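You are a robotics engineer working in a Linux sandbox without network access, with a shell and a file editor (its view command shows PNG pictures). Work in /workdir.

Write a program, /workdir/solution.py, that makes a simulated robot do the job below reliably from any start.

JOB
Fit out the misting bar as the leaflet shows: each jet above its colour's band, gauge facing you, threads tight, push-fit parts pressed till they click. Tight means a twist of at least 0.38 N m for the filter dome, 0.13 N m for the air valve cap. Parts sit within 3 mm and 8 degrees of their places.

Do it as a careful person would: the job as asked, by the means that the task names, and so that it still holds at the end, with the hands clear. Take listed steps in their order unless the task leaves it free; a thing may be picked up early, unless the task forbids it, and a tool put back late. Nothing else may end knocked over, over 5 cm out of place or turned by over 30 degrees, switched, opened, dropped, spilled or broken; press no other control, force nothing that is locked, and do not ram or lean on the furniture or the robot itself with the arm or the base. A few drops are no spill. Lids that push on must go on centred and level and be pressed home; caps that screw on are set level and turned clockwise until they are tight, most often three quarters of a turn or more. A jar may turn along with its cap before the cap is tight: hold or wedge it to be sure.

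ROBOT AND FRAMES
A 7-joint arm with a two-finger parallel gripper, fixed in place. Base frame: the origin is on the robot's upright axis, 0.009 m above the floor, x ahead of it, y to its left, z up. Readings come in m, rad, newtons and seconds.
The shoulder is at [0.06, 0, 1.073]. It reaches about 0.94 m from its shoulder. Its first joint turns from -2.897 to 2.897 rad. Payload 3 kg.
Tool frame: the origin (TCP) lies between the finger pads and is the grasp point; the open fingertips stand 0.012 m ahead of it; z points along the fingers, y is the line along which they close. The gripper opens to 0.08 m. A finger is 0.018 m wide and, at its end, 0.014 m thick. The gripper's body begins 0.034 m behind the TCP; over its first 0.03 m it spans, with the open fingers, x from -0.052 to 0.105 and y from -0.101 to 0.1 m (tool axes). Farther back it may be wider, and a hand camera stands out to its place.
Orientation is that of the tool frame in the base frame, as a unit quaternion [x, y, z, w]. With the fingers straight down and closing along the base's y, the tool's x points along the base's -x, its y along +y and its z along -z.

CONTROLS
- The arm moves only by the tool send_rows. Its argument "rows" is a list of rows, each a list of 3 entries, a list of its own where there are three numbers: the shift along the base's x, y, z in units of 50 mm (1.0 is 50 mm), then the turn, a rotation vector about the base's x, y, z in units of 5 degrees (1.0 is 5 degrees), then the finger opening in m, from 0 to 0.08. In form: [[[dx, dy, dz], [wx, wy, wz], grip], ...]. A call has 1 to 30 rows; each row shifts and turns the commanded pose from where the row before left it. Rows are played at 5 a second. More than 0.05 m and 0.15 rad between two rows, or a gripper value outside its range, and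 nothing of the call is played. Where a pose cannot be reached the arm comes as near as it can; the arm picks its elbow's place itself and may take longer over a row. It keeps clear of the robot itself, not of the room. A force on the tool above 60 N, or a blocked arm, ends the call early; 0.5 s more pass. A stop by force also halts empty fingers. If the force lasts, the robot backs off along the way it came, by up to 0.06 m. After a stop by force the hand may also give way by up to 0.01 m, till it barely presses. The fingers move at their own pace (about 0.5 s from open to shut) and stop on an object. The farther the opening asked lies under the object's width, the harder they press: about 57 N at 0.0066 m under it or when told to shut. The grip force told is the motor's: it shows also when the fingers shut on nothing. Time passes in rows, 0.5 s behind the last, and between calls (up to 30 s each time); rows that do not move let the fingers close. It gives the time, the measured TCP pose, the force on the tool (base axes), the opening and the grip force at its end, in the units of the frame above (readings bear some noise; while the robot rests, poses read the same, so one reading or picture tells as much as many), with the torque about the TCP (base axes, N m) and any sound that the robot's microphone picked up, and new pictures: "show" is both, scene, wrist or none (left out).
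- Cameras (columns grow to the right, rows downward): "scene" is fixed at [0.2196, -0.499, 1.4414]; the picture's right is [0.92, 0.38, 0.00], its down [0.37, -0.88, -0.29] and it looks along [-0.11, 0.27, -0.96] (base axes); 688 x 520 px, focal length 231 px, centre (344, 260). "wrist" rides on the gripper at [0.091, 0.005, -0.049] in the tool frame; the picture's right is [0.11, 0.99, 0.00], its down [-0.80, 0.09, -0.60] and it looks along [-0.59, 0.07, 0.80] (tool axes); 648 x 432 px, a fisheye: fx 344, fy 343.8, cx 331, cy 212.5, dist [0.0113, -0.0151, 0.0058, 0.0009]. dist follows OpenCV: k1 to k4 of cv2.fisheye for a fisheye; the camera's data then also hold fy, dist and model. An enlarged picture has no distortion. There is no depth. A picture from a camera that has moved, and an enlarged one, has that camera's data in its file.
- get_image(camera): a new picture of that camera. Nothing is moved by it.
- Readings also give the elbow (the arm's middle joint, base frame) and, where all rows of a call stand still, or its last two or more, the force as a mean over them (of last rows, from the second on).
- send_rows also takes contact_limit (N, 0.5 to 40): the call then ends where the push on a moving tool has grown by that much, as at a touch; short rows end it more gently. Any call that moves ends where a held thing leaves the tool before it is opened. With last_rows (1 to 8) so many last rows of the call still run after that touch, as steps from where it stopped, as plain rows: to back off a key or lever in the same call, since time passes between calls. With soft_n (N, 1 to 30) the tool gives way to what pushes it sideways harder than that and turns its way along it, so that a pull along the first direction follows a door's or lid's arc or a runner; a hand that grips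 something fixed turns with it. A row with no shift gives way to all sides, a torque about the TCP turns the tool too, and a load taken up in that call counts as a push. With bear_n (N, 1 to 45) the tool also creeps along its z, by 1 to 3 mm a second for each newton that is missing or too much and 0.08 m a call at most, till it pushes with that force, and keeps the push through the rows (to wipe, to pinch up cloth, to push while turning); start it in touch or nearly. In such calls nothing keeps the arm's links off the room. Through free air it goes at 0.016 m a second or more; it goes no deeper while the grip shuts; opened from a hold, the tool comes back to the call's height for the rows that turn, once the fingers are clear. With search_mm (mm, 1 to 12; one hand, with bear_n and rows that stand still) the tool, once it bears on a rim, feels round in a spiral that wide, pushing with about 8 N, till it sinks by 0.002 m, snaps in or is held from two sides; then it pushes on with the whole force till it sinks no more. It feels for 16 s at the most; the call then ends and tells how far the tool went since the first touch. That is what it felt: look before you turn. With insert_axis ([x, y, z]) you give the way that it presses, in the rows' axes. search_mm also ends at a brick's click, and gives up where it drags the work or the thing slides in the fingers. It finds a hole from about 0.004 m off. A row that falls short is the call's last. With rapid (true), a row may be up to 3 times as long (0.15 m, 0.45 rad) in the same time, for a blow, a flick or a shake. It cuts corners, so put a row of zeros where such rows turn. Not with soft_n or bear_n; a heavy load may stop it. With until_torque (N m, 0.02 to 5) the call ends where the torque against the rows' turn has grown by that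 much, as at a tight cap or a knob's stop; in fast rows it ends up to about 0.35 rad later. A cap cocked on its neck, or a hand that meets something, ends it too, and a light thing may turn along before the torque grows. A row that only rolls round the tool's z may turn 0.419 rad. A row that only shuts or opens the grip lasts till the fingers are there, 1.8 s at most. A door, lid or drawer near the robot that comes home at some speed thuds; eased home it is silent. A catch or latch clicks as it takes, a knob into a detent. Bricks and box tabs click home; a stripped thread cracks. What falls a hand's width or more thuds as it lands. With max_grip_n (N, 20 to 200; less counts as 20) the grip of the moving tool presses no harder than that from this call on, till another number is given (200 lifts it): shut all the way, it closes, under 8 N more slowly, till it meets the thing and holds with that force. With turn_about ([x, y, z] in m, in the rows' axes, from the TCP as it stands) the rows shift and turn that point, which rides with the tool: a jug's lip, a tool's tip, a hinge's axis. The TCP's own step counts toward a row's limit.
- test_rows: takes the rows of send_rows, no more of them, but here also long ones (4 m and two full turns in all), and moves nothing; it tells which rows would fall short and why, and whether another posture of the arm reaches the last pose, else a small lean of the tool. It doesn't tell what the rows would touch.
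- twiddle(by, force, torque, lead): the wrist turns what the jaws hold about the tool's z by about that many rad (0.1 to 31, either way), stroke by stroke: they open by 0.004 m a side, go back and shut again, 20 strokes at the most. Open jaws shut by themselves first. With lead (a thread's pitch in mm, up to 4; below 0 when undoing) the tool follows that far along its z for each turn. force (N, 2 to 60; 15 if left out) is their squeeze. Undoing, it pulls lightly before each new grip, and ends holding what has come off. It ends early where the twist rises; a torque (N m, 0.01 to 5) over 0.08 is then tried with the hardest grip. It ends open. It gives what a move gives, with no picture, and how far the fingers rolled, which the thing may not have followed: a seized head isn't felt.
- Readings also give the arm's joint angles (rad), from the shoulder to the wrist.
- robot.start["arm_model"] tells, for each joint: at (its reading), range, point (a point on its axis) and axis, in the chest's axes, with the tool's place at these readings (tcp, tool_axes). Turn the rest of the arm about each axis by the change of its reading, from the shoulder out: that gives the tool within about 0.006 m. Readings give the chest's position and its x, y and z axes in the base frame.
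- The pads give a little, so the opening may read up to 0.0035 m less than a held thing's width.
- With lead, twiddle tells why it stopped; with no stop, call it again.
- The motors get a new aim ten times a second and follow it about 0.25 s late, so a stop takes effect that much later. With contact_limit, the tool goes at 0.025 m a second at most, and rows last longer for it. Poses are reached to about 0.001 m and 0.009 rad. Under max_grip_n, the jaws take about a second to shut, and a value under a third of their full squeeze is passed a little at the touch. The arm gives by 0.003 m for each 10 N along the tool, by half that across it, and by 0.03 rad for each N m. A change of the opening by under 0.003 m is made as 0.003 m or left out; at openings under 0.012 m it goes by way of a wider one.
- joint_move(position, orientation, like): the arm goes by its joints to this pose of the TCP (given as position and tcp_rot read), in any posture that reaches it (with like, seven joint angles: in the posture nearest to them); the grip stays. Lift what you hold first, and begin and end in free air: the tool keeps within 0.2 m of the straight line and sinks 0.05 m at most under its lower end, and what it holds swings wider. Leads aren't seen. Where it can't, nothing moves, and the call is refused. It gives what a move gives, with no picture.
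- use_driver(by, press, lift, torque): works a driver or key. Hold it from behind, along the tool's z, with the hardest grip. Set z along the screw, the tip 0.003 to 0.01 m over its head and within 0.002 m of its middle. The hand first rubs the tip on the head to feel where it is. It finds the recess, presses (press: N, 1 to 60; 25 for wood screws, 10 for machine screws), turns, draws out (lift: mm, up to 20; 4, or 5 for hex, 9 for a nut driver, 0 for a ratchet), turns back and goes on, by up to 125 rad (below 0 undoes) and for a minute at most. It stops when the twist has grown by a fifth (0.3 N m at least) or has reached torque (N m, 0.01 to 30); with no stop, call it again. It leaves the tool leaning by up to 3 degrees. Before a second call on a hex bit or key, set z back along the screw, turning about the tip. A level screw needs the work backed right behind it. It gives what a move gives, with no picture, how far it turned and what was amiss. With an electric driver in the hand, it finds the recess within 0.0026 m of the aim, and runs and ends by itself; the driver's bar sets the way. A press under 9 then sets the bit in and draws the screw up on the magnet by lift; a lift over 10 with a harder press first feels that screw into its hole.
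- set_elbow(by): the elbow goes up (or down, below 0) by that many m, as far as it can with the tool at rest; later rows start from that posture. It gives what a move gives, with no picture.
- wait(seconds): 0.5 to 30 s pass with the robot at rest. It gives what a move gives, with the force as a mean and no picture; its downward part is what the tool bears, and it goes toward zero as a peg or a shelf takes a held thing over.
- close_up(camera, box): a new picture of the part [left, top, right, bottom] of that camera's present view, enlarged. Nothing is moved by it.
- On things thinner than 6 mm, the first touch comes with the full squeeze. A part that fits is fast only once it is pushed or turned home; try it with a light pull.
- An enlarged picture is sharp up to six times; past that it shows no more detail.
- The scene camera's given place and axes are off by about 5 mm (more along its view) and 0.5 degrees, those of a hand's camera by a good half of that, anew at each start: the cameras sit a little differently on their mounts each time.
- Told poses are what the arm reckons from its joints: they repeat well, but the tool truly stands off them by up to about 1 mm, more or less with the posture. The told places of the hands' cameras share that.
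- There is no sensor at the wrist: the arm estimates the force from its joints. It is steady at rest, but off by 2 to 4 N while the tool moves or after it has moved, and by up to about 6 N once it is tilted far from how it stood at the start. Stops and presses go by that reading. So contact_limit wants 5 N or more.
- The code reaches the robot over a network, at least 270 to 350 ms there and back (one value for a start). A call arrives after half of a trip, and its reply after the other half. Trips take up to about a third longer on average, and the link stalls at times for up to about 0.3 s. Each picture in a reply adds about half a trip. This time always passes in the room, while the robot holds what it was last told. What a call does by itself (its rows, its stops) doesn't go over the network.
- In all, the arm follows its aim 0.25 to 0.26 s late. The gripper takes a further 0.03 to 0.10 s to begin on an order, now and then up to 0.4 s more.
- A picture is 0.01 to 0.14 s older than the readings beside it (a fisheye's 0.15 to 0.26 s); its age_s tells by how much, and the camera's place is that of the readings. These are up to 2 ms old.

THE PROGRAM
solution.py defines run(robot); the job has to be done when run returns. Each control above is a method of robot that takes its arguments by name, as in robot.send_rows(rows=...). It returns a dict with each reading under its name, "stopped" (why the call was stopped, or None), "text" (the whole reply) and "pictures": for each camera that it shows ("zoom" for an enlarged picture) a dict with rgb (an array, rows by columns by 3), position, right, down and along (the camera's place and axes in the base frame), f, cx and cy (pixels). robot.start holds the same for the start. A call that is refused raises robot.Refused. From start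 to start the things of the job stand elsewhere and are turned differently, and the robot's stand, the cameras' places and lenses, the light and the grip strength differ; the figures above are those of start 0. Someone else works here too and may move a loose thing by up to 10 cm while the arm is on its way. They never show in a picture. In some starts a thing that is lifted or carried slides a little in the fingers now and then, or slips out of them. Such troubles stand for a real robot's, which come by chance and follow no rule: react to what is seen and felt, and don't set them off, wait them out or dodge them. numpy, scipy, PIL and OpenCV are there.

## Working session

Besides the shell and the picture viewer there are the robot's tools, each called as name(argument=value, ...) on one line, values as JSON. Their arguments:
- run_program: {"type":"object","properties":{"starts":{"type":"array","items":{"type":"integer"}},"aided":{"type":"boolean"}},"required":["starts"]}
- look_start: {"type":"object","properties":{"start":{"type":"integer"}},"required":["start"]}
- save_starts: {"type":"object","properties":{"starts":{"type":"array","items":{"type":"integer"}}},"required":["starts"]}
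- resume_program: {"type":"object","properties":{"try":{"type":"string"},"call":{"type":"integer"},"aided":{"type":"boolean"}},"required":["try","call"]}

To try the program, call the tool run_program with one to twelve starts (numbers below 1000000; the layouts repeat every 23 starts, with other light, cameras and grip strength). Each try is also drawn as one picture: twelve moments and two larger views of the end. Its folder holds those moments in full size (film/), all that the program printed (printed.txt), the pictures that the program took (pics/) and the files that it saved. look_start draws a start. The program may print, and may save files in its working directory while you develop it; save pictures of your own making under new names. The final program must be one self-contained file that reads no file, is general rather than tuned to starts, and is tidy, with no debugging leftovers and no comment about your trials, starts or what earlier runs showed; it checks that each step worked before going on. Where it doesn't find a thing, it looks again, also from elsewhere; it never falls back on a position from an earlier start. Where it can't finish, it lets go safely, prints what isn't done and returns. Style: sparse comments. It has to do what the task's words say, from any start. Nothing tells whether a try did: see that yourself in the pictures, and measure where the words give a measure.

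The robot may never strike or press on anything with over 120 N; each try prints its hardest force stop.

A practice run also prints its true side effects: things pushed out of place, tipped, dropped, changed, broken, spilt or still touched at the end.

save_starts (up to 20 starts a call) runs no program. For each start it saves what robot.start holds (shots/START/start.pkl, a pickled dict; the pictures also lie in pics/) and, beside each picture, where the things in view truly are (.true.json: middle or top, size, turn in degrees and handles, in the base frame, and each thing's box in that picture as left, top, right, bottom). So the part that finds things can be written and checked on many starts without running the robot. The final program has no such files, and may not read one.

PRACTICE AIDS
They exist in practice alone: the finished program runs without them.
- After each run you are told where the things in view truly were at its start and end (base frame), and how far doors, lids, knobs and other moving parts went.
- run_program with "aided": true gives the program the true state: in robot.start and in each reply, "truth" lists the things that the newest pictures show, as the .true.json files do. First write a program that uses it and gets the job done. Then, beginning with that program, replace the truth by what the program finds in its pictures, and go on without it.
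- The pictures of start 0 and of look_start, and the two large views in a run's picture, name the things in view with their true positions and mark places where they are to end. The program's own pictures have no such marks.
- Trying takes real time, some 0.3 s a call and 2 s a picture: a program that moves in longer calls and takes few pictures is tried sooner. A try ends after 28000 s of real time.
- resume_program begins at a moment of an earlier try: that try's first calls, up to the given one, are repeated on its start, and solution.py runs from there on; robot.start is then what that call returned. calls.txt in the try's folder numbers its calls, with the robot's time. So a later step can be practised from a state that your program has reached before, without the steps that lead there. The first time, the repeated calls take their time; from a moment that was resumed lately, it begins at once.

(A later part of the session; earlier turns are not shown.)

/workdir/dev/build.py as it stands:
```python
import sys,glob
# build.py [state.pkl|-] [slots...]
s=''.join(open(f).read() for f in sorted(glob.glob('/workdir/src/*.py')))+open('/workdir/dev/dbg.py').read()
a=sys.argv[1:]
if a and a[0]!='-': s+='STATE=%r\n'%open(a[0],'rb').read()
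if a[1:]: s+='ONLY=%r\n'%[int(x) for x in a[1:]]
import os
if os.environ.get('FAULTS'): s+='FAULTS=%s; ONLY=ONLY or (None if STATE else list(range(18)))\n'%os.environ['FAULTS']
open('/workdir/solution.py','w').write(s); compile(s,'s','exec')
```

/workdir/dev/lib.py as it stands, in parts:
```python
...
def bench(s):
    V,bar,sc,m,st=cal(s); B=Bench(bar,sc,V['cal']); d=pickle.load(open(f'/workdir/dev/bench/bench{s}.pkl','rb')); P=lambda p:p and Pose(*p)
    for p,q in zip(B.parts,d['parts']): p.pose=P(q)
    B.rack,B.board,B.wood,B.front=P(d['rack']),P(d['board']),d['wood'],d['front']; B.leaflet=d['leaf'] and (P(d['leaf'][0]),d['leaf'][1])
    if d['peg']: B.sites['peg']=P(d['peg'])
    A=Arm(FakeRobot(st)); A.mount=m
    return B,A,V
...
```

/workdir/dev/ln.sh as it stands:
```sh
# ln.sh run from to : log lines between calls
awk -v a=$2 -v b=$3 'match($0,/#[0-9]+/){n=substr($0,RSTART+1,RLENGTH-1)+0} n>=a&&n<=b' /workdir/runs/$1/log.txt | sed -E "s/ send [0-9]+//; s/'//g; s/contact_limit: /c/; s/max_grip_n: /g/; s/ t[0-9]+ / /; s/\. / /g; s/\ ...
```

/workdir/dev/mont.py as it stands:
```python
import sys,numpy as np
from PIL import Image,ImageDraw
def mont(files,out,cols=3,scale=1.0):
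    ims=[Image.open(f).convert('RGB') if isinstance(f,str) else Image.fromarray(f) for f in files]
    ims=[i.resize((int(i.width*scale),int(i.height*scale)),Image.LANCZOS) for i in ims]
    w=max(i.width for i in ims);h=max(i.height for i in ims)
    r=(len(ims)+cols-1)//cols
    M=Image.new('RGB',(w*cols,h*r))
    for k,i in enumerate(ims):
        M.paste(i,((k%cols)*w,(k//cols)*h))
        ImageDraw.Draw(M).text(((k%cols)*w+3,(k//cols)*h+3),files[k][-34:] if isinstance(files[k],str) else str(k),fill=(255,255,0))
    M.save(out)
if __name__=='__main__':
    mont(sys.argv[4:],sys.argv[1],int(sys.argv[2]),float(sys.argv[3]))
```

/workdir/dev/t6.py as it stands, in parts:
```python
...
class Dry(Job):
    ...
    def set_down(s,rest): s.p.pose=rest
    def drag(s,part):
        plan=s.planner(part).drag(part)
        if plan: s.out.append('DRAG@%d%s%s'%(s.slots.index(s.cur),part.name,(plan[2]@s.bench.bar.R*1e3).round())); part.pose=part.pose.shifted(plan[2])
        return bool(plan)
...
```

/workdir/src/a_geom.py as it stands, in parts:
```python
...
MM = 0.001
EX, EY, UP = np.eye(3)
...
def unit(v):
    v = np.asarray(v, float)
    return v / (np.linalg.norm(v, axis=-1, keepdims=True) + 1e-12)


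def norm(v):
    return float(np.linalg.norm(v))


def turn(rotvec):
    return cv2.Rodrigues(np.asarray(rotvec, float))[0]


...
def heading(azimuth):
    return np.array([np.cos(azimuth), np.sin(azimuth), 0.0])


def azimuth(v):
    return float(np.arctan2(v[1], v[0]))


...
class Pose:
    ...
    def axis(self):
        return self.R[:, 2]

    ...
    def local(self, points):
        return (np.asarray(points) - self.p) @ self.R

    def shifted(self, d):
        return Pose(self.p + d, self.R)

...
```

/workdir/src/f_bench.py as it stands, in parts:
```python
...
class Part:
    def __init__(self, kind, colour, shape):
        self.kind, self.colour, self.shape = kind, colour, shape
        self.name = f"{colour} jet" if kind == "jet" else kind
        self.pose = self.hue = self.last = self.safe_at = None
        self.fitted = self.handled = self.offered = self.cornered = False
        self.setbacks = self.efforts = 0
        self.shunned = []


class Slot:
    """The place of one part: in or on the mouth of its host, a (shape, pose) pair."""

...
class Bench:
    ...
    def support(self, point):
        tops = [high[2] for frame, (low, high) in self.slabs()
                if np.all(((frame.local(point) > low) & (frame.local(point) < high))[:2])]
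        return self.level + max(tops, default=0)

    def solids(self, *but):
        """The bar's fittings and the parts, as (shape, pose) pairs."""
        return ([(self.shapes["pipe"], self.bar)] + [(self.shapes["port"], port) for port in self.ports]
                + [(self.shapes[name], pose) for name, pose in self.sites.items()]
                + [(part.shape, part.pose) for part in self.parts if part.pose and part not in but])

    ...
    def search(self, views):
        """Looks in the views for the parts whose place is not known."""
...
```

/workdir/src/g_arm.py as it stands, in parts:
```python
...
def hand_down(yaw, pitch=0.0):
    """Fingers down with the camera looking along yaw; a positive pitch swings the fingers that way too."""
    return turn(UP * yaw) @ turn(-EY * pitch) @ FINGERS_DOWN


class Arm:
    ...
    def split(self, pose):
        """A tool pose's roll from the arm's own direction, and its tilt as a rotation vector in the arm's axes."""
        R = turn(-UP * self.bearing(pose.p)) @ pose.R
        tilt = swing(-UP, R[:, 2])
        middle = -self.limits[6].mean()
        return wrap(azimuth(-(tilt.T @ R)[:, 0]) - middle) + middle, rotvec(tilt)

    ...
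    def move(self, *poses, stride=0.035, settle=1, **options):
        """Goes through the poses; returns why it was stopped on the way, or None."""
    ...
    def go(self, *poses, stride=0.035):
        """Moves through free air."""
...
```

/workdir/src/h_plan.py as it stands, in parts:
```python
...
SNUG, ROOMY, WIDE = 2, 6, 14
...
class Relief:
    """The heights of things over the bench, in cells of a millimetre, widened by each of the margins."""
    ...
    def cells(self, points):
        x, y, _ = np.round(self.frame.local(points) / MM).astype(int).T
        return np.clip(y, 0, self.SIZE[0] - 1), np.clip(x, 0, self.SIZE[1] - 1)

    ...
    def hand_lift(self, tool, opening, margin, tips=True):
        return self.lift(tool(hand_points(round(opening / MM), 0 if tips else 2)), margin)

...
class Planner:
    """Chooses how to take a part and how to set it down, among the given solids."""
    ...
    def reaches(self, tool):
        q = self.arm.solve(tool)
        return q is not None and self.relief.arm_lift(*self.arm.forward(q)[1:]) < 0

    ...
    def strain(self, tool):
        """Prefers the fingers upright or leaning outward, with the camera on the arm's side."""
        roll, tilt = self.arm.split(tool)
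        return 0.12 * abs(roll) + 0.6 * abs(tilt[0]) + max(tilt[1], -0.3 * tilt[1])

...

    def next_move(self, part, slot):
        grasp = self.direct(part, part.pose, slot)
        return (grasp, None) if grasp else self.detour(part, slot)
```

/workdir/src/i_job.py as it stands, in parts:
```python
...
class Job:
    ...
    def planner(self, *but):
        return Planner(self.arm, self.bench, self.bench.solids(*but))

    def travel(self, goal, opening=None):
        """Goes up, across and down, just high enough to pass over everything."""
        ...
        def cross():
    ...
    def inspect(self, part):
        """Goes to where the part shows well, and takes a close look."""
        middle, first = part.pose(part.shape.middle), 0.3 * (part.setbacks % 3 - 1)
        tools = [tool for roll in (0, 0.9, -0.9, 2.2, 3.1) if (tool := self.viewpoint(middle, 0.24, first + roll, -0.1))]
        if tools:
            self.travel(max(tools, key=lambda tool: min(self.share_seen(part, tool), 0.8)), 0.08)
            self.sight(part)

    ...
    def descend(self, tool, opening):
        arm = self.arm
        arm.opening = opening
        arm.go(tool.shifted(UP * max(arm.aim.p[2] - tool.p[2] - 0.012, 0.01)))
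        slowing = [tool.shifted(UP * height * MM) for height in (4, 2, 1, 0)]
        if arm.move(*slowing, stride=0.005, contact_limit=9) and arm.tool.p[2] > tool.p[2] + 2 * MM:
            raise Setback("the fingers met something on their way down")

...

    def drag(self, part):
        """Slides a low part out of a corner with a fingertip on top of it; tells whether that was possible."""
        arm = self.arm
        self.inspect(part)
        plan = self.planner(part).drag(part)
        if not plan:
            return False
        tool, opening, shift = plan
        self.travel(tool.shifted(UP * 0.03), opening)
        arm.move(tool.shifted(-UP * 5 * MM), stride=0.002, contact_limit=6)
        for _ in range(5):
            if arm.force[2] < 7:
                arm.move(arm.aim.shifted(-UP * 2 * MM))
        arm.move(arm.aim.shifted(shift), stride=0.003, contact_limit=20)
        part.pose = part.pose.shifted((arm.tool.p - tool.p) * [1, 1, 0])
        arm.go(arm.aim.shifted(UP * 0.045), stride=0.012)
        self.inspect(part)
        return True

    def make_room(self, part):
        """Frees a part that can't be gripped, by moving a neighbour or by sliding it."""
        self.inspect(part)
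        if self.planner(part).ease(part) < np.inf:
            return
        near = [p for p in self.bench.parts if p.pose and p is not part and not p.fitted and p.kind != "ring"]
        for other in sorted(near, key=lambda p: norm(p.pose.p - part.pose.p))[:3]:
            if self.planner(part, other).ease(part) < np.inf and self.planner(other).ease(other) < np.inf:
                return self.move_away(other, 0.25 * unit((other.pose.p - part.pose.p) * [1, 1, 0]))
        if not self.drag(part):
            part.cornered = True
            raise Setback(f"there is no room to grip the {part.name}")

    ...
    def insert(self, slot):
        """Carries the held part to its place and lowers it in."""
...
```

```bash
cd /workdir; sh dev/ln.sh 061_start275 44 100 | cut -c1-130; cd runs/061_start275; python /workdir/dev/mont.py /tmp/a.png 4 0.6 $(ls d0[4-9]*.jpg | head -8)
```

```text
 sight#44 blue jet 0.94 [ 90.9 -95.1 7.6] tilt 89.4 az 155 moved [17.2 -4.4 -0.2]
 #45 [ 67.6 -81.9 170.4] F [-0 0 -1] w80.0 g0.1 
 sight#46 blue jet 0.96 [ 90.8 -95.1 7.8] tilt 89.1 az 155 moved [-0.1 0 0.2]
 #47 [ 68.4 -93 60 ] F [-2 -1 -1] w0.0 g33.8 
 #48 {c6} [ 68.3 -92.8 30.9] F [-1 1 0] w0.0 g33.6 TOUCH 
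 #49 [ 68.4 -93.3 30.7] F [-2 1 4] w0.0 g33.9 
 #50 [ 68.9 -91.9 30.6] F [-3 2 7] w0.0 g33.8 
 #51 {c20} [ 25.3 -80.5 26.8] F [-1 -1 1] w0.0 g33.9 
 #52 [ 25.6 -80.6 71.7] F [-1 -0 -0] w0.0 g33.3 
 #53 [ 23.5 -69.4 171.2] F [ 1 -0 -1] w80.0 g0.1 
SB sight blue jet is not where it was expected
 sight#54 blue jet 0.00 [ 48.7 -79.2 7.8] tilt 88.6 az 158 moved [1.4 3.1 0 ]
 #55 [ 23.5 -69.4 171.2] F [ 1 -0 -1] w80.0 g0.1 
 #56 {g200} [ 23.5 -69.4 171.2] F [ 1 -0 -1] w80.0 g0.1 
 #57 {c20} [ 23.3 -69.3 203.4] F [-1 -0 -0] w80.0 g0.0 
 #58 [ 16 -28.5 243.9] F [-0 1 0] w80.0 g0.1 
 #60 [ 67.7 -83.2 170.1] F [-0 1 0] w80.0 g0.1 
 sight#61 blue jet 0.95 [ 91.3 -95.5 7.4] tilt 89.0 az 155 moved [-0.1 0.7 0.7]
 #62 [ 83.5 -84.5 62.8] F [ 0 -0 0] w0.0 g44.2 
 #63 {c6} [ 83.4 -83.8 33 ] F [0 1 1] w0.0 g44.1 TOUCH 
 #64 [ 83.3 -84.2 32.9] F [1 1 5] w0.0 g43.8 
 #65 [ 83.5 -83.8 32.8] F [ 0 -0 9] w0.0 g44.1 
 #66 {c20} [ 64.6 -79.8 28.3] F [ 0 1 -1] w0.0 g0.1 stopped in row 8: force on tool passed its limit at 60 N (readings are from af
 #67 [ 65.2 -80.1 74.1] F [1 0 1] w0.0 g0.0 
 #68 [ 48.2 -77.4 170.2] F [-1 1 -0] w80.0 g0.0 
SB sight blue jet is not where it was expected
 sight#69 blue jet 0.39 [ 58.1 -85.6 8.5] tilt 89.8 az -21 moved [-14.4 5 1.1]
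 #70 [ 48.2 -77.4 170.2] F [-1 1 -1] w80.0 g0.0 
 #71 {g200} [ 48.2 -77.5 170.2] F [-1 1 -1] w80.0 g0.0 
 #72 {c20} [ 48.2 -76.7 201.9] F [-2 -0 0] w80.0 g0.1 
 #73 [ 42.5 -36 243.7] F [-1 1 1] w80.0 g0.2 
 #75 [ 75.4 -83.5 170.7] F [-2 1 0] w80.0 g0.0 
 sight#76 blue jet 0.99 [ 99.1 -95.7 8.4] tilt 89.6 az 157 moved [-0.1 0.5 1 ]
 #77 [ 37.2 -84.7 59.8] F [-0 0 -1] w80.0 g0.0 
 #78 {c6} [ 37 -83.5 29.2] F [-0 0 -2] w80.0 g0.1 TOUCH 
 #79 [ 37 -83.1 28.9] F [-0 -1 2] w80.0 g0.0 
 #80 [ 37.4 -82.1 28.8] F [-1 -1 7] w80.0 g0.0 
 #81 [ 37.5 -81.9 28.7] F [-1 -1 9] w80.0 g0.1 
 #82 {c20} [ 25.9 -66.6 29.1] F [4 3 8] w80.0 g0.0 
 #83 [ 22.5 -68.5 67.9] F [-0 0 -0] w80.0 g0.0 
 #84 [ 64.6 -64.9 171.3] F [-2 1 -1] w80.0 g0.1 
 sight#85 blue jet 0.96 [ 97.2 -89.5 7.2] tilt 89.4 az 172 moved [ 9.2 -11.6 -1.2]
 #86 [ 72.7 -80.5 169.9] F [-1 0 -0] w80.0 g0.2 
 sight#87 blue jet 0.93 [ 97.4 -89 7.3] tilt 89.3 az 172 moved [0.2 0.5 0.1]
 #88 [ 38.5 -106.2 58.6] F [-0 0 0] w80.0 g0.1 
 #89 {c6} [ 37.9 -105.8 29.7] F [-1 2 -0] w80.0 g0.2 TOUCH 
 #90 [ 38.1 -105.5 29.6] F [-1 0 4] w80.0 g0.0 
 #91 [ 38.4 -105.1 29.3] F [-1 0 8] w80.0 g0.1 
 #92 {c20} [ -5.4 -93.7 25.8] F [ 0 -0 -1] w80.0 g0.1 
 #93 [ -5.3 -94 70.5] F [ 0 -0 -1] w80.0 g0.0 
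 #94 [ 29.2 -68.6 170.2] F [-0 0 -0] w80.0 g0.0 
SB sight blue jet is not where it was expected
 sight#95 blue jet 0.00 [ 56.6 -73.2 7.5] tilt 89.5 az 176 moved [2.6 3.4 0.2]
 #96 [ 29.2 -68.6 170.2] F [-0 0 -0] w80.0 g0.0 
 #97 {g200} [ 29.2 -68.6 170.2] F [-0 -0 -0] w80.0 g0.2 
 #98 {c20} [ 29.4 -68.3 202.3] F [-1 -1 -1] w80.0 g0.1 
 #99 [ 20.9 -27.5 244.6] F [-1 2 -1] w80.0 g0.1 
== #100 slot 0 float [ 337.1 -235.1 -0.4] tilt 0.3 az 45
```

View /tmp/a.png

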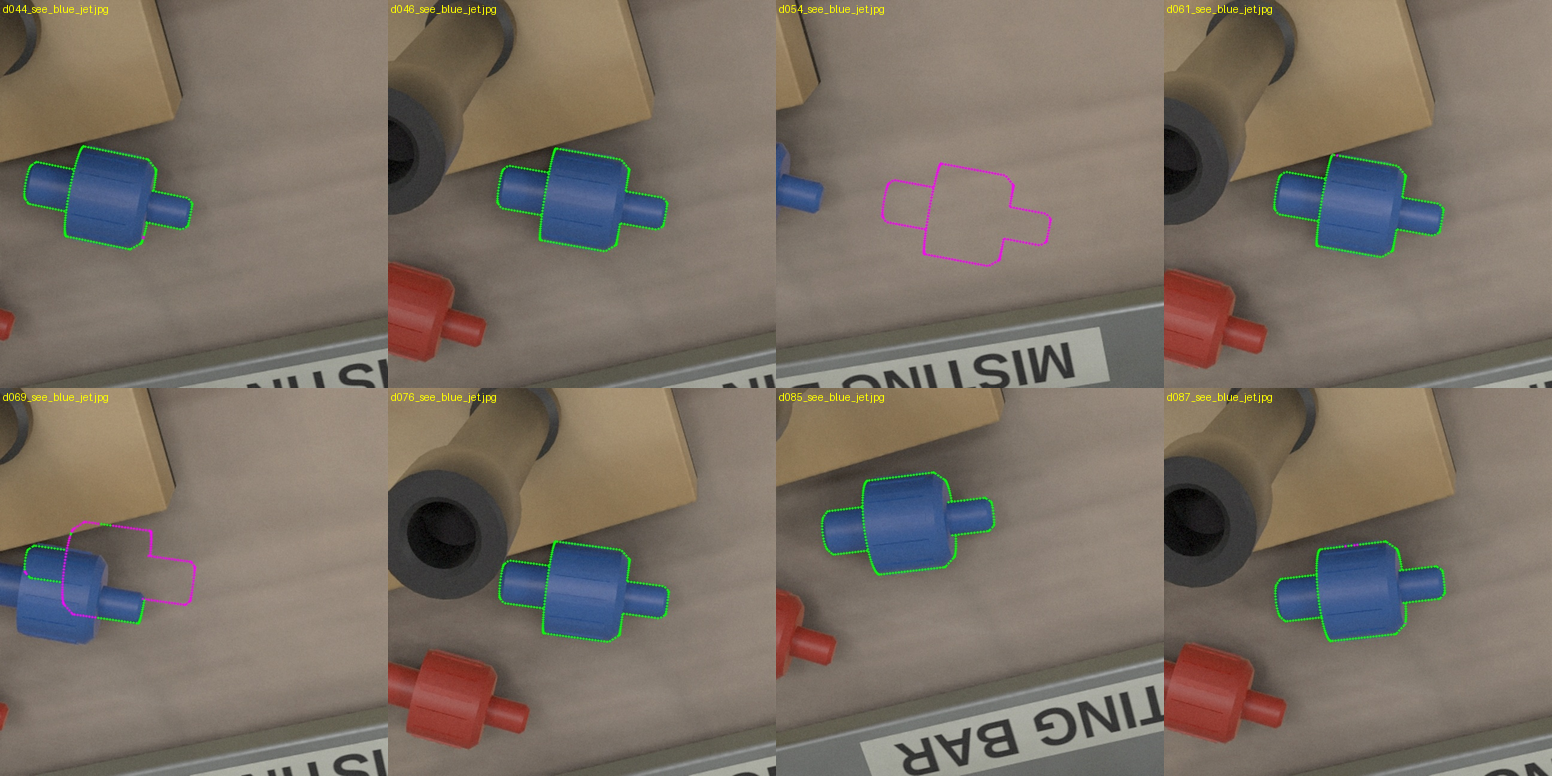

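```bash
cd /workdir; cat > dev/drags.py <<'E'
import re,glob,sys
for f in sorted(glob.glob('/workdir/runs/*/log.txt')):
    if f.split('/')[-2][:3]<(sys.argv[1] if sys.argv[1:] else '035'): continue
    L=open(f).read().split('\n')
    for i,l in enumerate(L):
        if "'contact_limit': 20" in l and any("'contact_limit': 6" in x for x in L[i-6:i]) and not any('SETB' in x for x in L[i-6:i]):
            b=next((x for x in L[i::-1] if x.startswith(' sight')),''); a=next((x for x in L[i:] if x.startswith(' sight')),'')
            P=lambda x:[float(v) for v in re.search(r'\[([^\]]*)\]',re.sub(r'\{.*\}','',x)).group(1).split()]
            try: print(f.split('/')[-2],l.split()[0],re.search(r'#\d+ ([a-z ]+)',b).group(1),re.search(r'tilt.*?az \S+',b).group(0),'hand',[round(u-v) for u,v in zip(P(l),P(L[i-1]))],'part',[round(u-v) for u,v in zip(P(a),P(b))],re.search(r' (\d\.\d\d) ',a).group(1),re.search(r'w[\d.]+',l).group(0))
            except Exception as e: print(f,l[:40],e)
E
python dev/drags.py
```

```text
044_start53 #41 red jet  tilt 89.8 az -35 hand [0, -7, 0] part [1, -4, 0] 0.94 w0.0
044_start53 #56 red jet  tilt 89.9 az -34 hand [4, -3, 0] part [6, -3, 0] 0.94 w0.0
044_start59 #52 blue jet  tilt 89.9 az 141 hand [23, -17, 0] part [20, -10, 0] 0.98 w0.0
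044_start67 #40 spreader  tilt 0.4 az -157 hand [-29, -33, 0] part [-30, -32, 0] 0.87 w0.0
049_start101 #745 riser  tilt 84.9 az -128 hand [-6, -3, 0] part [-7, 4, 4] 0.92 w0.0
049_start101 #757 riser  tilt 98.1 az -128 hand [-7, -9, -1] part [-3, -2, 0] 0.91 w0.0
049_start101 #769 riser  tilt 99.3 az -129 hand [-2, -6, -1] part [-1, -1, 0] 0.90 w0.0
049_start101 #780 riser  tilt 99.3 az -129 hand [-2, -6, -1] part [-1, 0, -1] 0.91 w0.0
049_start101 #791 riser  tilt 99.3 az -129 hand [0, -5, 0] part [-1, -2, 0] 0.91 w0.0
049_start101 #811 riser  tilt 77.8 az 144 hand [-5, -7, 0] part [-3, -2, -1] 0.95 w0.0
049_start101 #830 riser  tilt 97.3 az -128 hand [-5, -2, 0] part [-3, 0, 0] 0.93 w0.0
049_start101 #958 riser  tilt 98.2 az -129 hand [-6, 0, 0] part [-3, 1, 0] 0.92 w0.0
049_start101 #985 riser  tilt 98.6 az -129 hand [6, -4, 0] part [4, -2, 0] 0.92 w0.0
049_start101 #1779 red jet  tilt 102.3 az 90 hand [-2, 45, -1] part [3, 75, -2] 0.98 w0.0
049_start101 #2043 spreader  tilt 79.4 az -91 hand [7, 8, 1] part [0, 0, 0] 0.84 w0.0
049_start101 #2057 spreader  tilt 79.4 az -91 hand [9, 8, 1] part [0, 0, 0] 0.83 w0.0
049_start101 #2071 spreader  tilt 79.4 az -91 hand [-10, 8, -5] part [-4, 0, 0] 0.80 w0.0
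049_start101 #2084 spreader  tilt 77.3 az -97 hand [-9, 9, -4] part [0, 1, 0] 0.83 w0.0
049_start101 #2097 spreader  tilt 77.3 az -97 hand [-4, 7, -4] part [0, 1, 0] 0.81 w0.0
049_start101 #2110 spreader  tilt 77.3 az -97 hand [-6, 5, -3] part [-1, 0, 0] 0.83 w0.0
049_start101 #2124 spreader  tilt 79.4 az -99 hand [10, 6, -5] part [1, 0, 0] 0.84 w0.0
049_start101 #2137 spreader  tilt 77.3 az -97 hand [11, 6, -5] part [0, 0, 0] 0.83 w0.0
049_start101 #2150 spreader  tilt 77.2 az -97 hand [11, 6, -4] part [0, 0, 0] 0.83 w0.0
049_start101 #2163 spreader  tilt 77.2 az -97 hand [-6, 6, -4] part [-2, 0, 0] 0.82 w0.0
049_start101 #2177 spreader  tilt 79.4 az -100 hand [10, 6, -5] part [1, 0, -1] 0.83 w0.0
049_start101 #2190 spreader  tilt 77.3 az -97 hand [-5, 5, -3] part [-1, 1, 0] 0.83 w0.0
049_start101 #2203 spreader  tilt 79.4 az -100 hand [-6, 5, -2] part [-3, 0, 0] 0.89 w0.0
049_start101 #2216 spreader  tilt 79.4 az -104 hand [8, 5, 2] part [5, 4, 0] 0.86 w0.0
049_start101 #2335 spreader  tilt 77.0 az -5 hand [-45, -3, -5] part [-5, -8, 3] 0.29 w0.0
049_start103 #67 float  tilt 90.7 az 170 hand [8, 8, 0] part [10, 8, 0] 1.00 w0.0
049_start103 #113 float  tilt 89.6 az 171 hand [8, 9, 0] part [8, 5, 0] 1.00 w0.0
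049_start103 #223 float  tilt 89.7 az 171 hand [7, 9, 0] part [8, 5, 0] 1.00 w0.0
049_start103 #237 float  tilt 89.7 az 171 hand [9, 7, 0] part [-24, 7, 0] 1.00 w0.0
049_start103 #249 spreader  tilt 0.3 az -108 hand [17, 24, 0] part [18, 25, 1] 0.85 w0.0
049_start103 #569 riser  tilt 88.5 az 168 hand [-5, 9, 0] part [-7, 6, 0] 0.97 w0.0
049_start103 #602 riser  tilt 89.4 az 167 hand [-1, 6, 0] part [-2, 5, 0] 0.95 w0.0
049_start104 #344 riser  tilt 89.9 az -173 hand [5, 11, 0] part [4, 8, 0] 0.96 w0.0
049_start104 #356 riser  tilt 89.9 az -174 hand [4, 10, 0] part [6, 6, 0] 0.97 w0.0
049_start104 #367 riser  tilt 90.0 az -174 hand [-7, 9, 0] part [-7, 5, 0] 0.97 w0.0
049_start112 #458 riser  tilt 88.3 az 17 hand [-2, 8, 0] part [0, 3, 0] 0.98 w0.0
049_start112 #491 riser  tilt 88.1 az 17 hand [-9, 5, 0] part [-9, 2, 0] 0.98 w0.0
049_start112 #504 riser  tilt 87.9 az 16 hand [-16, 1, 0] part [-14, 1, 0] 0.98 w0.0
049_start112 #829 red jet  tilt 89.9 az 19 hand [-20, -20, -6] part [23, -8, 1] 0.46 w0.0
049_start112 #906 red jet  tilt 90.1 az 11 hand [169, 83, 29] part [1, -2, 0] 0.97 w0.0
049_start112 #933 red jet  tilt 90.3 az 7 hand [166, 84, 28] part [6, 2, 0] 0.97 w0.0
049_start112 #1107 red jet  tilt 89.9 az -116 hand [85, -102, 31] part [-46, -13, 0] 1.00 w0.0
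049_start92 #71 red jet  tilt 92.1 az -31 hand [-12, 15, 7] part [-4, 6, 0] 0.96 w0.0
049_start92 #537 riser  tilt 94.9 az -169 hand [-15, -14, -4] part [-4, -8, -8] 0.91 w0.0
049_start92 #550 riser  tilt 91.9 az -170 hand [-39, -18, 0] part [-33, -8, 0] 0.95 w0.0
049_start92 #564 riser  tilt 90.3 az -169 hand [-11, -13, 0] part [-11, -8, 0] 0.96 w0.0
049_start92 #577 riser  tilt 90.2 az -169 hand [-5, -10, 0] part [-7, -3, 0] 0.96 w0.0
049_start92 #589 riser  tilt 90.1 az -169 hand [1, -6, 0] part [0, -9, 0] 0.96 w0.0
049_start92 #602 riser  tilt 90.2 az -169 hand [4, -5, 0] part [5, -1, 0] 0.95 w0.0
049_start92 #614 riser  tilt 90.2 az -169 hand [1, -7, 0] part [1, 2, 1] 0.95 w0.0
049_start92 #626 riser  tilt 90.2 az -169 hand [2, -6, 0] part [2, -2, 0] 0.94 w0.0
049_start92 #639 riser  tilt 90.2 az -169 hand [1, -6, 0] part [1, -3, 0] 0.95 w0.0
049_start92 #652 riser  tilt 101.8 az -131 hand [-34, -30, -4] part [-18, -8, -3] 0.87 w0.0
049_start92 #664 riser  tilt 100.2 az -121 hand [-13, -13, -2] part [-3, -3, -1] 0.90 w0.0
049_start92 #676 riser  tilt 100.6 az -121 hand [-15, -12, -1] part [-7, -2, 0] 0.86 w0.0
049_start92 #688 riser  tilt 100.2 az -121 hand [-8, -8, -1] part [-2, -2, -1] 0.93 w0.0
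049_start92 #700 riser  tilt 100.3 az -120 hand [-3, -4, -1] part [-1, -1, 0] 0.93 w0.0
049_start92 #711 riser  tilt 100.3 az -120 hand [-4, -4, 0] part [0, -2, -1] 0.94 w0.0
049_start92 #821 riser  tilt 100.7 az -120 hand [-5, -5, -3] part [0, -3, -4] 0.88 w0.0
049_start92 #834 riser  tilt 96.1 az -122 hand [-4, -4, 0] part [-2, -2, 0] 0.88 w0.0
049_start92 #1228 green jet  tilt 90.0 az 17 hand [-11, -12, 4] part [-7, -2, 0] 0.94 w0.0
049_start92 #1242 green jet  tilt 90.2 az 6 hand [19, 0, -3] part [-2, -8, 1] 0.96 w0.0
049_start92 #1692 spreader  tilt 176.8 az 88 hand [-27, 2, 0] part [-28, 11, 0] 0.95 w0.0
049_start92 #1705 spreader  tilt 176.5 az 89 hand [-7, -10, 0] part [3, 5, -1] 0.95 w0.0
052_start115 #66 red jet  tilt 89.5 az -33 hand [-5, 10, 4] part [3, 2, 0] 0.96 w0.0
052_start115 #75 red jet  tilt 89.5 az -29 hand [-6, 5, 0] part [-4, 5, 0] 0.98 w0.0
052_start117 #40 spreader  tilt 0.3 az 38 hand [6, -12, 2] part [8, -38, 2] 0.48 w0.0
052_start137 #40 blue jet  tilt 90.4 az 156 hand [-43, 11, -4] part [-43, 11, 0] 0.00 w0.0
052_start137 #56 blue jet  tilt 89.6 az 159 hand [-8, 10, 2] part [1, 1, 1] 0.98 w0.0
052_start137 #346 blue jet  tilt 89.9 az 159 hand [0, 6, 1] part [7, 16, 0] 0.98 w0.0
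054_start144 #475 riser  tilt 89.8 az 176 hand [6, -9, -1] part [8, 1, 0] 0.95 w0.0
054_start144 #488 riser  tilt 90.1 az 177 hand [7, -10, 0] part [8, -7, 0] 0.98 w0.0
054_start144 #501 riser  tilt 90.2 az 177 hand [5, -10, 0] part [6, -6, 0] 0.97 w0.0
054_start144 #574 riser  tilt 90.6 az -180 hand [254, -63, 25] part [-6, -4, 0] 0.98 w0.0
054_start144 #587 riser  tilt 90.2 az -179 hand [240, -74, 23] part [-7, -6, 0] 0.98 w0.0
054_start145 #40 red jet  tilt 89.7 az -35 hand [0, -7, 0] part [1, -4, 0] 0.96 w0.0
054_start145 #138 ring  tilt 1.4 az 54 hand [-2, 2, 0] part [0, 0, 0] 0.94 w0.0
054_start145 #151 ring  tilt 1.3 az 56 hand [-13, 4, 0] part [-9, 1, 0] 0.90 w0.0
054_start145 #164 ring  tilt 1.0 az 72 hand [-1, 1, 0] part [0, 0, 0] 0.90 w0.0
054_start145 #177 ring  tilt 1.1 az 77 hand [-3, 2, 0] part [0, 0, 0] 0.90 w0.0
054_start145 #189 ring  tilt 1.0 az 77 hand [-4, 3, 0] part [-3, 0, 0] 0.91 w0.0
054_start145 #201 ring  tilt 1.1 az 92 hand [-6, 3, 0] part [-2, 3, 1] 0.94 w0.0
054_start151 #68 blue jet  tilt 90.2 az 141 hand [24, -18, -5] part [-2, 2, 0] 0.02 w0.0
054_start151 #84 blue jet  tilt 90.4 az 147 hand [5, -17, 1] part [-6, -15, 0] 0.95 w0.0
054_start157 #327 gauge  tilt 92.3 az 102 hand [-13, -1, 0] part [-13, -1, 0] 1.16 w0.0
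054_start159 #42 spreader  tilt 0.3 az 51 hand [-30, -32, 0] part [-30, -32, 0] 0.86 w0.0
059_start161 #73 red jet  tilt 89.6 az -34 hand [-13, 15, 7] part [-12, 18, 0] 0.00 w0.0
059_start168 #41 red jet  tilt 89.6 az -35 hand [-2, -6, 1] part [-1, -3, 1] 0.97 w0.0
059_start174 #53 blue jet  tilt 90.4 az 141 hand [10, -18, -5] part [-1, 2, 0] 0.95 w0.0
059_start174 #64 blue jet  tilt 89.8 az 163 hand [21, -13, 3] part [21, -13, 0] 0.00 w0.0
059_start182 #41 spreader  tilt 0.2 az 76 hand [-31, -31, 0] part [-31, -32, 0] 0.86 w0.0
061_start253 #55 red jet  tilt 89.5 az -32 hand [-4, 18, 5] part [-7, 0, 2] 0.98 w0.0
061_start255 #40 spreader  tilt 0.2 az 20 hand [-5, -10, 0] part [-6, -11, 0] 0.86 w0.0
061_start275 #41 blue jet  tilt 89.3 az 156 hand [-16, 4, 0] part [2, 1, 0] 0.94 w0.0
061_start275 #51 blue jet  tilt 89.1 az 155 hand [-44, 11, -4] part [-42, 16, 0] 0.00 w0.0
061_start275 #66 blue jet  tilt 89.0 az 155 hand [-19, 4, -4] part [-33, 10, 1] 0.39 w0.0
061_start275 #82 blue jet  tilt 89.6 az 157 hand [-12, 15, 0] part [-2, 6, -1] 0.96 w80.0
061_start275 #92 blue jet  tilt 89.3 az 172 hand [-44, 11, -4] part [-41, 16, 0] 0.00 w80.0
```

```bash
cd /workdir; python - <<'E'
import sys; sys.path.insert(0,'/workdir/dev'); from ed import sub
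s=open('src/h_plan.py').read()
a=s.index('    def drag(self, part):'); b=s.index('    def next_move(')
new='''    def escapes(self, part):
        """Shifts along the bench that bring the part to more room, the best first."""
        relief, pose = self.relief, part.pose
        points, middle = pose(part.shape.points), pose(part.shape.middle)
        floor = self.bench.support(middle)
        room = cv2.distanceTransform(np.uint8(relief.maps[SNUG] < floor - self.bench.level + 4 * MM), cv2.DIST_L2, 5) * MM

        def snags(shift):
            return np.sum(relief.maps[0][relief.cells(points + shift)] + self.bench.level > points[:, 2] + 2 * MM)

        def gain(shift):
            before, after = np.minimum(room[relief.cells(np.array([middle, middle + shift]))], 0.045)
            rolling = norm(np.cross(shift, pose.axis)) * (abs(pose.axis[2]) < 0.7 and part.kind != "gauge" and not part.cornered)
            return after - before - 0.1 * norm(shift) - 2 * max(rolling - 0.01, 0)

        lengths = [0.008, 0.013, 0.02, 0.03, 0.045] + [0.07, 0.1, 0.14] * part.cornered
        shifts = [self.bench.bar.R @ heading(k * np.pi / 12) * length for k in range(24) for length in lengths]
        return [shift for shift in sorted(shifts, key=gain, reverse=True)
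                if gain(shift) > 2 * MM and self.bench.support(middle + shift + unit(shift) * 4 * MM) == floor
                and max(snags(shift * u) for u in (0.25, 0.5, 0.75, 1)) <= snags(0) + 2]

    def touches(self, point):
        """Tool poses and openings that have a fingertip on the point, the easiest first."""
        hands, leans = [], [(0, 0)] + [lean for a in (0.15, -0.15, 0.3, -0.3, 0.5, -0.5) for lean in ((a, 0), (0, a))]
        for k, (pitch, roll), gap in product(range(24), leans, (0, 80)):
            R = hand_down(azimuth(self.bench.bar.R[:, 0]) + k * np.pi / 12, pitch) @ turn(EX * roll)
            tips = product([7 * np.sign(pitch)] if pitch else (0, 4, -4, 7, -7), [11 * np.sign(roll)] if roll else (0, 7, -7))
            hands += [(Pose(point - R @ [x, y + np.sign(y) * gap / 2, 12] * MM, R), gap * MM) for x, y in tips if y or not gap]
        hands.sort(key=lambda hand: self.strain(hand[0]) + 100 * norm((hand[0].p - point)[:2]) + 5 * norm(hand[0].axis[:2]))
        return [hand for hand in hands if self.relief.hand_lift(*hand, SNUG) < -2 * MM]

    def slide(self, part):
        """For a low part that can't be gripped: a fingertip pushes it from behind, or else draws it by its top. Or None."""
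        def clearance(tool, opening, shift):
            return -max(self.relief.hand_lift(tool.shifted(shift * u), opening, SNUG) for u in np.linspace(0, 1, 6))

        heights = part.pose(part.shape.points)[:, 2]
        if heights.max() > self.bench.level + 0.036:
            return None
        hands = self.touches(np.array([*part.pose(part.shape.middle)[:2], heights.max()]))
        alone = Relief(self.bench, [(part.shape, part.pose)])
        for pushing, shift in product((True, False), self.escapes(part)):
            way = unit(shift)
            square = [hand for hand in hands if np.abs(unit(hand[0].R.T[:2] * [1, 1, 0]) @ way).max() > 0.96]
            for tool, opening in (square if pushing else hands)[:80]:
                lead, depth = 0, min(clearance(tool, opening, shift) - 2.1 * MM, 0.65 * np.ptp(heights))
                if depth < 3.5 * MM * pushing:
                    continue
                if pushing:
                    tool, lead = tool.shifted(-UP * depth - way * 2 * MM), way * 5 * MM
                    for _ in range(40):
                        tool = tool.shifted(-way * 2 * MM * (alone.hand_lift(tool.shifted(way * 2 * MM), opening, SNUG) > -MM))
                if clearance(tool, opening, shift + lead) > MM and self.reaches(tool) and self.reaches(tool.shifted(shift + lead)):
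                    return tool, opening, shift + lead, pushing
        return None

'''
open('src/h_plan.py','w').write(s[:a]+new+s[b:])
s=open('src/i_job.py').read()
a=s.index('    def drag(self, part):'); b=s.index('    def make_room(')
new='''    def slide(self, part):
        """Slides a low part out of a corner with a fingertip; tells whether that was possible."""
        arm = self.arm
        self.inspect(part)
        plan = self.planner(part).slide(part)
        if not plan:
            return False
        tool, opening, shift, pushing = plan
        self.travel(tool.shifted(UP * 0.04), opening)
        if pushing:
            self.descend(tool, opening)
        else:
            arm.move(tool.shifted(-UP * 5 * MM), stride=0.002, contact_limit=6)
            for _ in range(5):
                if arm.force[2] < 7:
                    arm.move(arm.aim.shifted(-UP * 2 * MM))
        arm.move(arm.aim.shifted(shift), stride=0.003, contact_limit=8 if pushing else 20)
        part.pose = part.pose.shifted((arm.tool.p - tool.p) * [1, 1, 0])
        arm.go(arm.aim.shifted(UP * 0.045), stride=0.012)
        self.inspect(part)
        return True

'''
s=s[:a]+new+s[b:]
s=s.replace('self.drag(part)','self.slide(part)').replace('.drag(part)','.slide(part)')
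open('src/i_job.py','w').write(s)
E
sed -i 's/def drag(s,part)/def slide(s,part)/; s/\.drag(part)/.slide(part)/; s/append(.DRAG@%d%s%s.%(/append(("PUSH" if plan[3] else "DRAG")+"@%d%s%s"%(/' dev/t6.py; grep -n "drag\|DRAG" dev/mc*.py dev/t6.py src/*.py | cut -c1-200; cd dev; time python t6.py 2 7 13 21 22 0
```

```text
dev/mc.py:35:    print(k,'%.0fs'%(time.time()-t),' '.join(o for o in dict.fromkeys(J.out) if o[:4] in('NONE','DRAG','PUSH')),flush=True)
dev/t6.py:15:        if plan: s.out.append(("PUSH" if plan[3] else "DRAG")+"@%d%s%s"%(s.slots.index(s.cur),part.name,(plan[2]@s.bench.bar.R*1e3).round())); part.pose=part.pose.shifted(plan[2])
7 58s PUSH@0red jet[17. -5.  0.] @0jet:D4.1 jet:D1.6 jet:D2.3
2 58s DRAG@0spreader[ -3. -13.   0.] @0spr:D0.8 jet:D1.2 jet:D1.9
13 29s @0spr:D0.6 DRAG@0blue jet[ 10. -17.   0.] @0jet:D1.5
21 38s PUSH@0spreader[-17.  30.   0.] @0spr:D2.1 @0jet:D3.0 dom:D1.4 gau:D1.1 jet:3.0 jet:D1.1
0 17s @0jet:D1.3 @0jet:D3.5
22 65s DRAG@0blue jet[-43.  12.   0.] @7jet:D1.1 jet:D2.4 jet:D2.7
real	2m32.196s
user	4m29.870s
sys	0m1.887s
```

```bash
cd /workdir/dev; cat > /tmp/p.py <<'E'
import sys; sys.path.insert(0,'/workdir/dev')
from lib import *
for s,name in((22,'blue jet'),(13,'blue jet'),(7,'red jet'),(0,'red jet')):
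    B,A,V=bench(s); part=[p for p in B.parts if p.name==name][0]; P=Planner(A,B,B.solids(part))
    h=part.pose(part.shape.points)[:,2]; t=time.time(); hands=P.touches(np.array([*part.pose(part.shape.middle)[:2],h.max()]))
    print(s,B.bar.local(part.pose(part.shape.middle))*1e3,part.pose.axis@B.bar.R,len(hands),time.time()-t)
    for sh in P.escapes(part)[:6]:
        way=unit(sh); sq=[hand for hand in hands if np.abs(unit(hand[0].R.T[:2]*[1,1,0])@way).max()>0.96]
        c=[-max(P.relief.hand_lift(t.shifted(sh*u),o,SNUG) for u in np.linspace(0,1,6)) for t,o in sq]
        c2=[min(x,-P.relief.hand_lift(t.shifted(-way*0.02),o,SNUG)) for x,(t,o) in zip(c,sq)]
        print('  ',(sh@B.bar.R*1e3).round(),len(sq),'max80 %.1f all %.1f back %.1f'%(max(c[:80])*1e3,max(c)*1e3,max(c2)*1e3),np.argmax(np.array(c2)>.0056))
E
python /tmp/p.py
```

```text
22 [ 73.1284 -90.0754   8.0668] [-0.9151  0.4033  0.0027] 84 0.6585736274719238
   [-43.  12.   0.] 39 max80 16.5 all 16.5 back 1.4 0
   [-26.  15.   0.] 13 max80 15.2 all 15.2 back -1.0 0
   [-14.  14.   0.] 24 max80 17.2 all 17.2 back -14.0 0
   [-3. 13.  0.] 71 max80 17.2 all 17.2 back -21.4 0
   [-10.  17.   0.] 45 max80 17.2 all 17.2 back -17.7 0
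   [-6. 11.  0.] 45 max80 17.2 all 17.2 back -17.7 0
13 [ 99.2196 -21.9616  14.9144] [-0.7722  0.6326  0.0593] 66 0.6436889171600342
   [ 10. -17.   0.] 22 max80 13.8 all 13.8 back -18.1 0
   [ -0. -13.   0.] 50 max80 14.5 all 14.5 back -17.7 0
   [  3. -13.   0.] 38 max80 14.5 all 14.5 back -17.7 0
   [ 26. -15.   0.] 28 max80 14.5 all 14.5 back -18.3 0
   [ 14. -14.   0.] 16 max80 5.3 all 5.3 back -18.4 0
   [  7. -11.   0.] 22 max80 13.8 all 13.8 back -18.1 0
7 [188.6777 -31.3792  15.74  ] [ 0.8221 -0.5694  0.0034] 50 0.6625044345855713
   [-4. -7.  0.] 35 max80 3.5 all 3.5 back -31.6 0
   [-2. -8.  0.] 28 max80 10.4 all 10.4 back -31.6 0
   [-0. -8.  0.] 28 max80 10.4 all 10.4 back -31.4 0
   [ 2. -8.  0.] 15 max80 10.4 all 10.4 back -28.0 0
   [ 4. -7.  0.] 22 max80 6.0 all 6.0 back -17.9 0
   [11. -7.  0.] 35 max80 4.1 all 4.1 back -6.0 0
0 [151.9297  72.048    7.9769] [ 0.5108 -0.8587  0.0409] 647 0.6600124835968018
   [-0. 20.  0.] 389 max80 17.3 all 17.3 back 16.6 0
   [ 3. 13.  0.] 451 max80 17.3 all 17.3 back 16.6 0
   [ 0. 13.  0.] 389 max80 17.3 all 17.3 back 16.6 0
   [-3. 13.  0.] 259 max80 17.0 all 17.0 back 16.6 0
   [-5. 19.  0.] 259 max80 17.0 all 17.0 back 16.6 4
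   [-6. 11.  0.] 196 max80 17.0 all 17.0 back 16.6 37
```

```bash
cd /workdir; python - <<'E'
s=open('src/h_plan.py').read()
a=s.index('    def slide(self, part):'); b=s.index('    def next_move(')
new='''    def slide(self, part):
        """How a fingertip can push a low part to more room, or else draw it there by its top; or None."""
        def behind(tool, opening, way):
            backed = (tool.shifted(-way * back * MM) for back in range(0, 200, 2))
            return next(tool for tool in backed if alone.hand_lift(tool, opening, SNUG) < 0)

        heights = part.pose(part.shape.points)[:, 2]
        if heights.max() > self.bench.level + 0.036:
            return None
        hands = self.touches(np.array([*part.pose(part.shape.middle)[:2], heights.max()]))
        alone = Relief(self.bench, [(part.shape, part.pose)], bare=True)
        for pushing, shift in product((True, False), self.escapes(part)):
            way, depths = unit(shift), (0.65 * np.ptp(heights), 3.8 * MM) if pushing else (0,)
            shift = shift + way * 3 * MM * pushing
            square = [hand for hand in hands if not pushing or np.abs(unit(hand[0].R.T[:2] * [1, 1, 0]) @ way).max() > 0.9]
            for depth, (tool, opening) in product(depths, square[:80]):
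                tool = behind(tool.shifted(-UP * depth), opening, way) if pushing else tool
                if (all(self.relief.hand_lift(tool.shifted(shift * u), opening, SNUG) < -1.5 * MM for u in np.linspace(0, 1, 6))
                        and self.reaches(tool) and self.reaches(tool.shifted(shift))):
                    return tool, opening, shift, pushing
        return None

'''
s=s[:a]+new+s[b:]
s=s.replace('''            backed = (tool.shifted(-way * back * MM) for back in range(0, 200, 2))
            return next(tool for tool in backed if alone.hand_lift(tool, opening, SNUG) < 0)
''','''            backed = [tool.shifted(-way * back * MM) for back in range(0, 70, 2)]
            return next((tool for tool in backed if alone.hand_lift(tool, opening, SNUG) < 0), None)
''').replace(', bare=True)',')').replace('''                if (all(self.relief.hand_lift(tool.shifted(shift * u), opening, SNUG) < -1.5 * MM for u in np.linspace(0, 1, 6))
                        and self.reaches(tool) and self.reaches(tool.shifted(shift))):
''','''                path = tool and [tool.shifted(shift * u) for u in np.linspace(0, 1, 6)]
                if (path and all(self.relief.hand_lift(pose, opening, SNUG) < -1.5 * MM for pose in path)
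                        and self.reaches(path[0]) and self.reaches(path[-1])):
''')
open('src/h_plan.py','w').write(s)
E
cd dev; time python t6.py 2 7 13 21 22
```

```text
7 56s PUSH@0red jet[22. -6.  0.] @0jet:D4.1 jet:D1.6 jet:D2.3
2 63s PUSH@0spreader[-11.  -3.   0.] DRAG@0spreader[ 43. -12.   0.] @0spr:D0.1 jet:D1.2 jet:D1.9
13 31s @0spr:D0.6 DRAG@0blue jet[ 10. -17.   0.] @0jet:D1.5
21 34s PUSH@0spreader[-24. -42.   0.] @0jet:D3.0 dom:D1.4 gau:D1.1 jet:3.0 jet:D1.1
22 64s PUSH@0blue jet[-32.   9.   0.] jet:D1.5 jet:D2.4 jet:D2.7
real	2m30.964s
user	4m17.304s
sys	0m1.604s
```

```bash
cd /workdir; python - <<'E'
import sys; sys.path.insert(0,'/workdir/dev'); from ed import sub
sub('h_plan.py',('''        for pushing, shift in product((True, False), self.escapes(part)):
''','''        for pushing, shift in product((part.rolls(), not part.rolls()), self.escapes(part)):
'''),('''(abs(pose.axis[2]) < 0.7 and part.kind != "gauge" and not part.cornered)''','''(part.rolls() and not part.cornered)'''),
('''"""How a fingertip can push a low part to more room, or else draw it there by its top; or None."""''','''"""How a fingertip can push a low part to more room, or draw it there by its top; or None."""'''))
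sub('f_bench.py',('''        self.shunned = []
''','''        self.shunned = []

    def rolls(self):
        return abs(self.pose.axis[2]) < 0.7 and self.kind != "gauge"
'''))
E
python dev/build.py - 0
```

```text
(no output)
```

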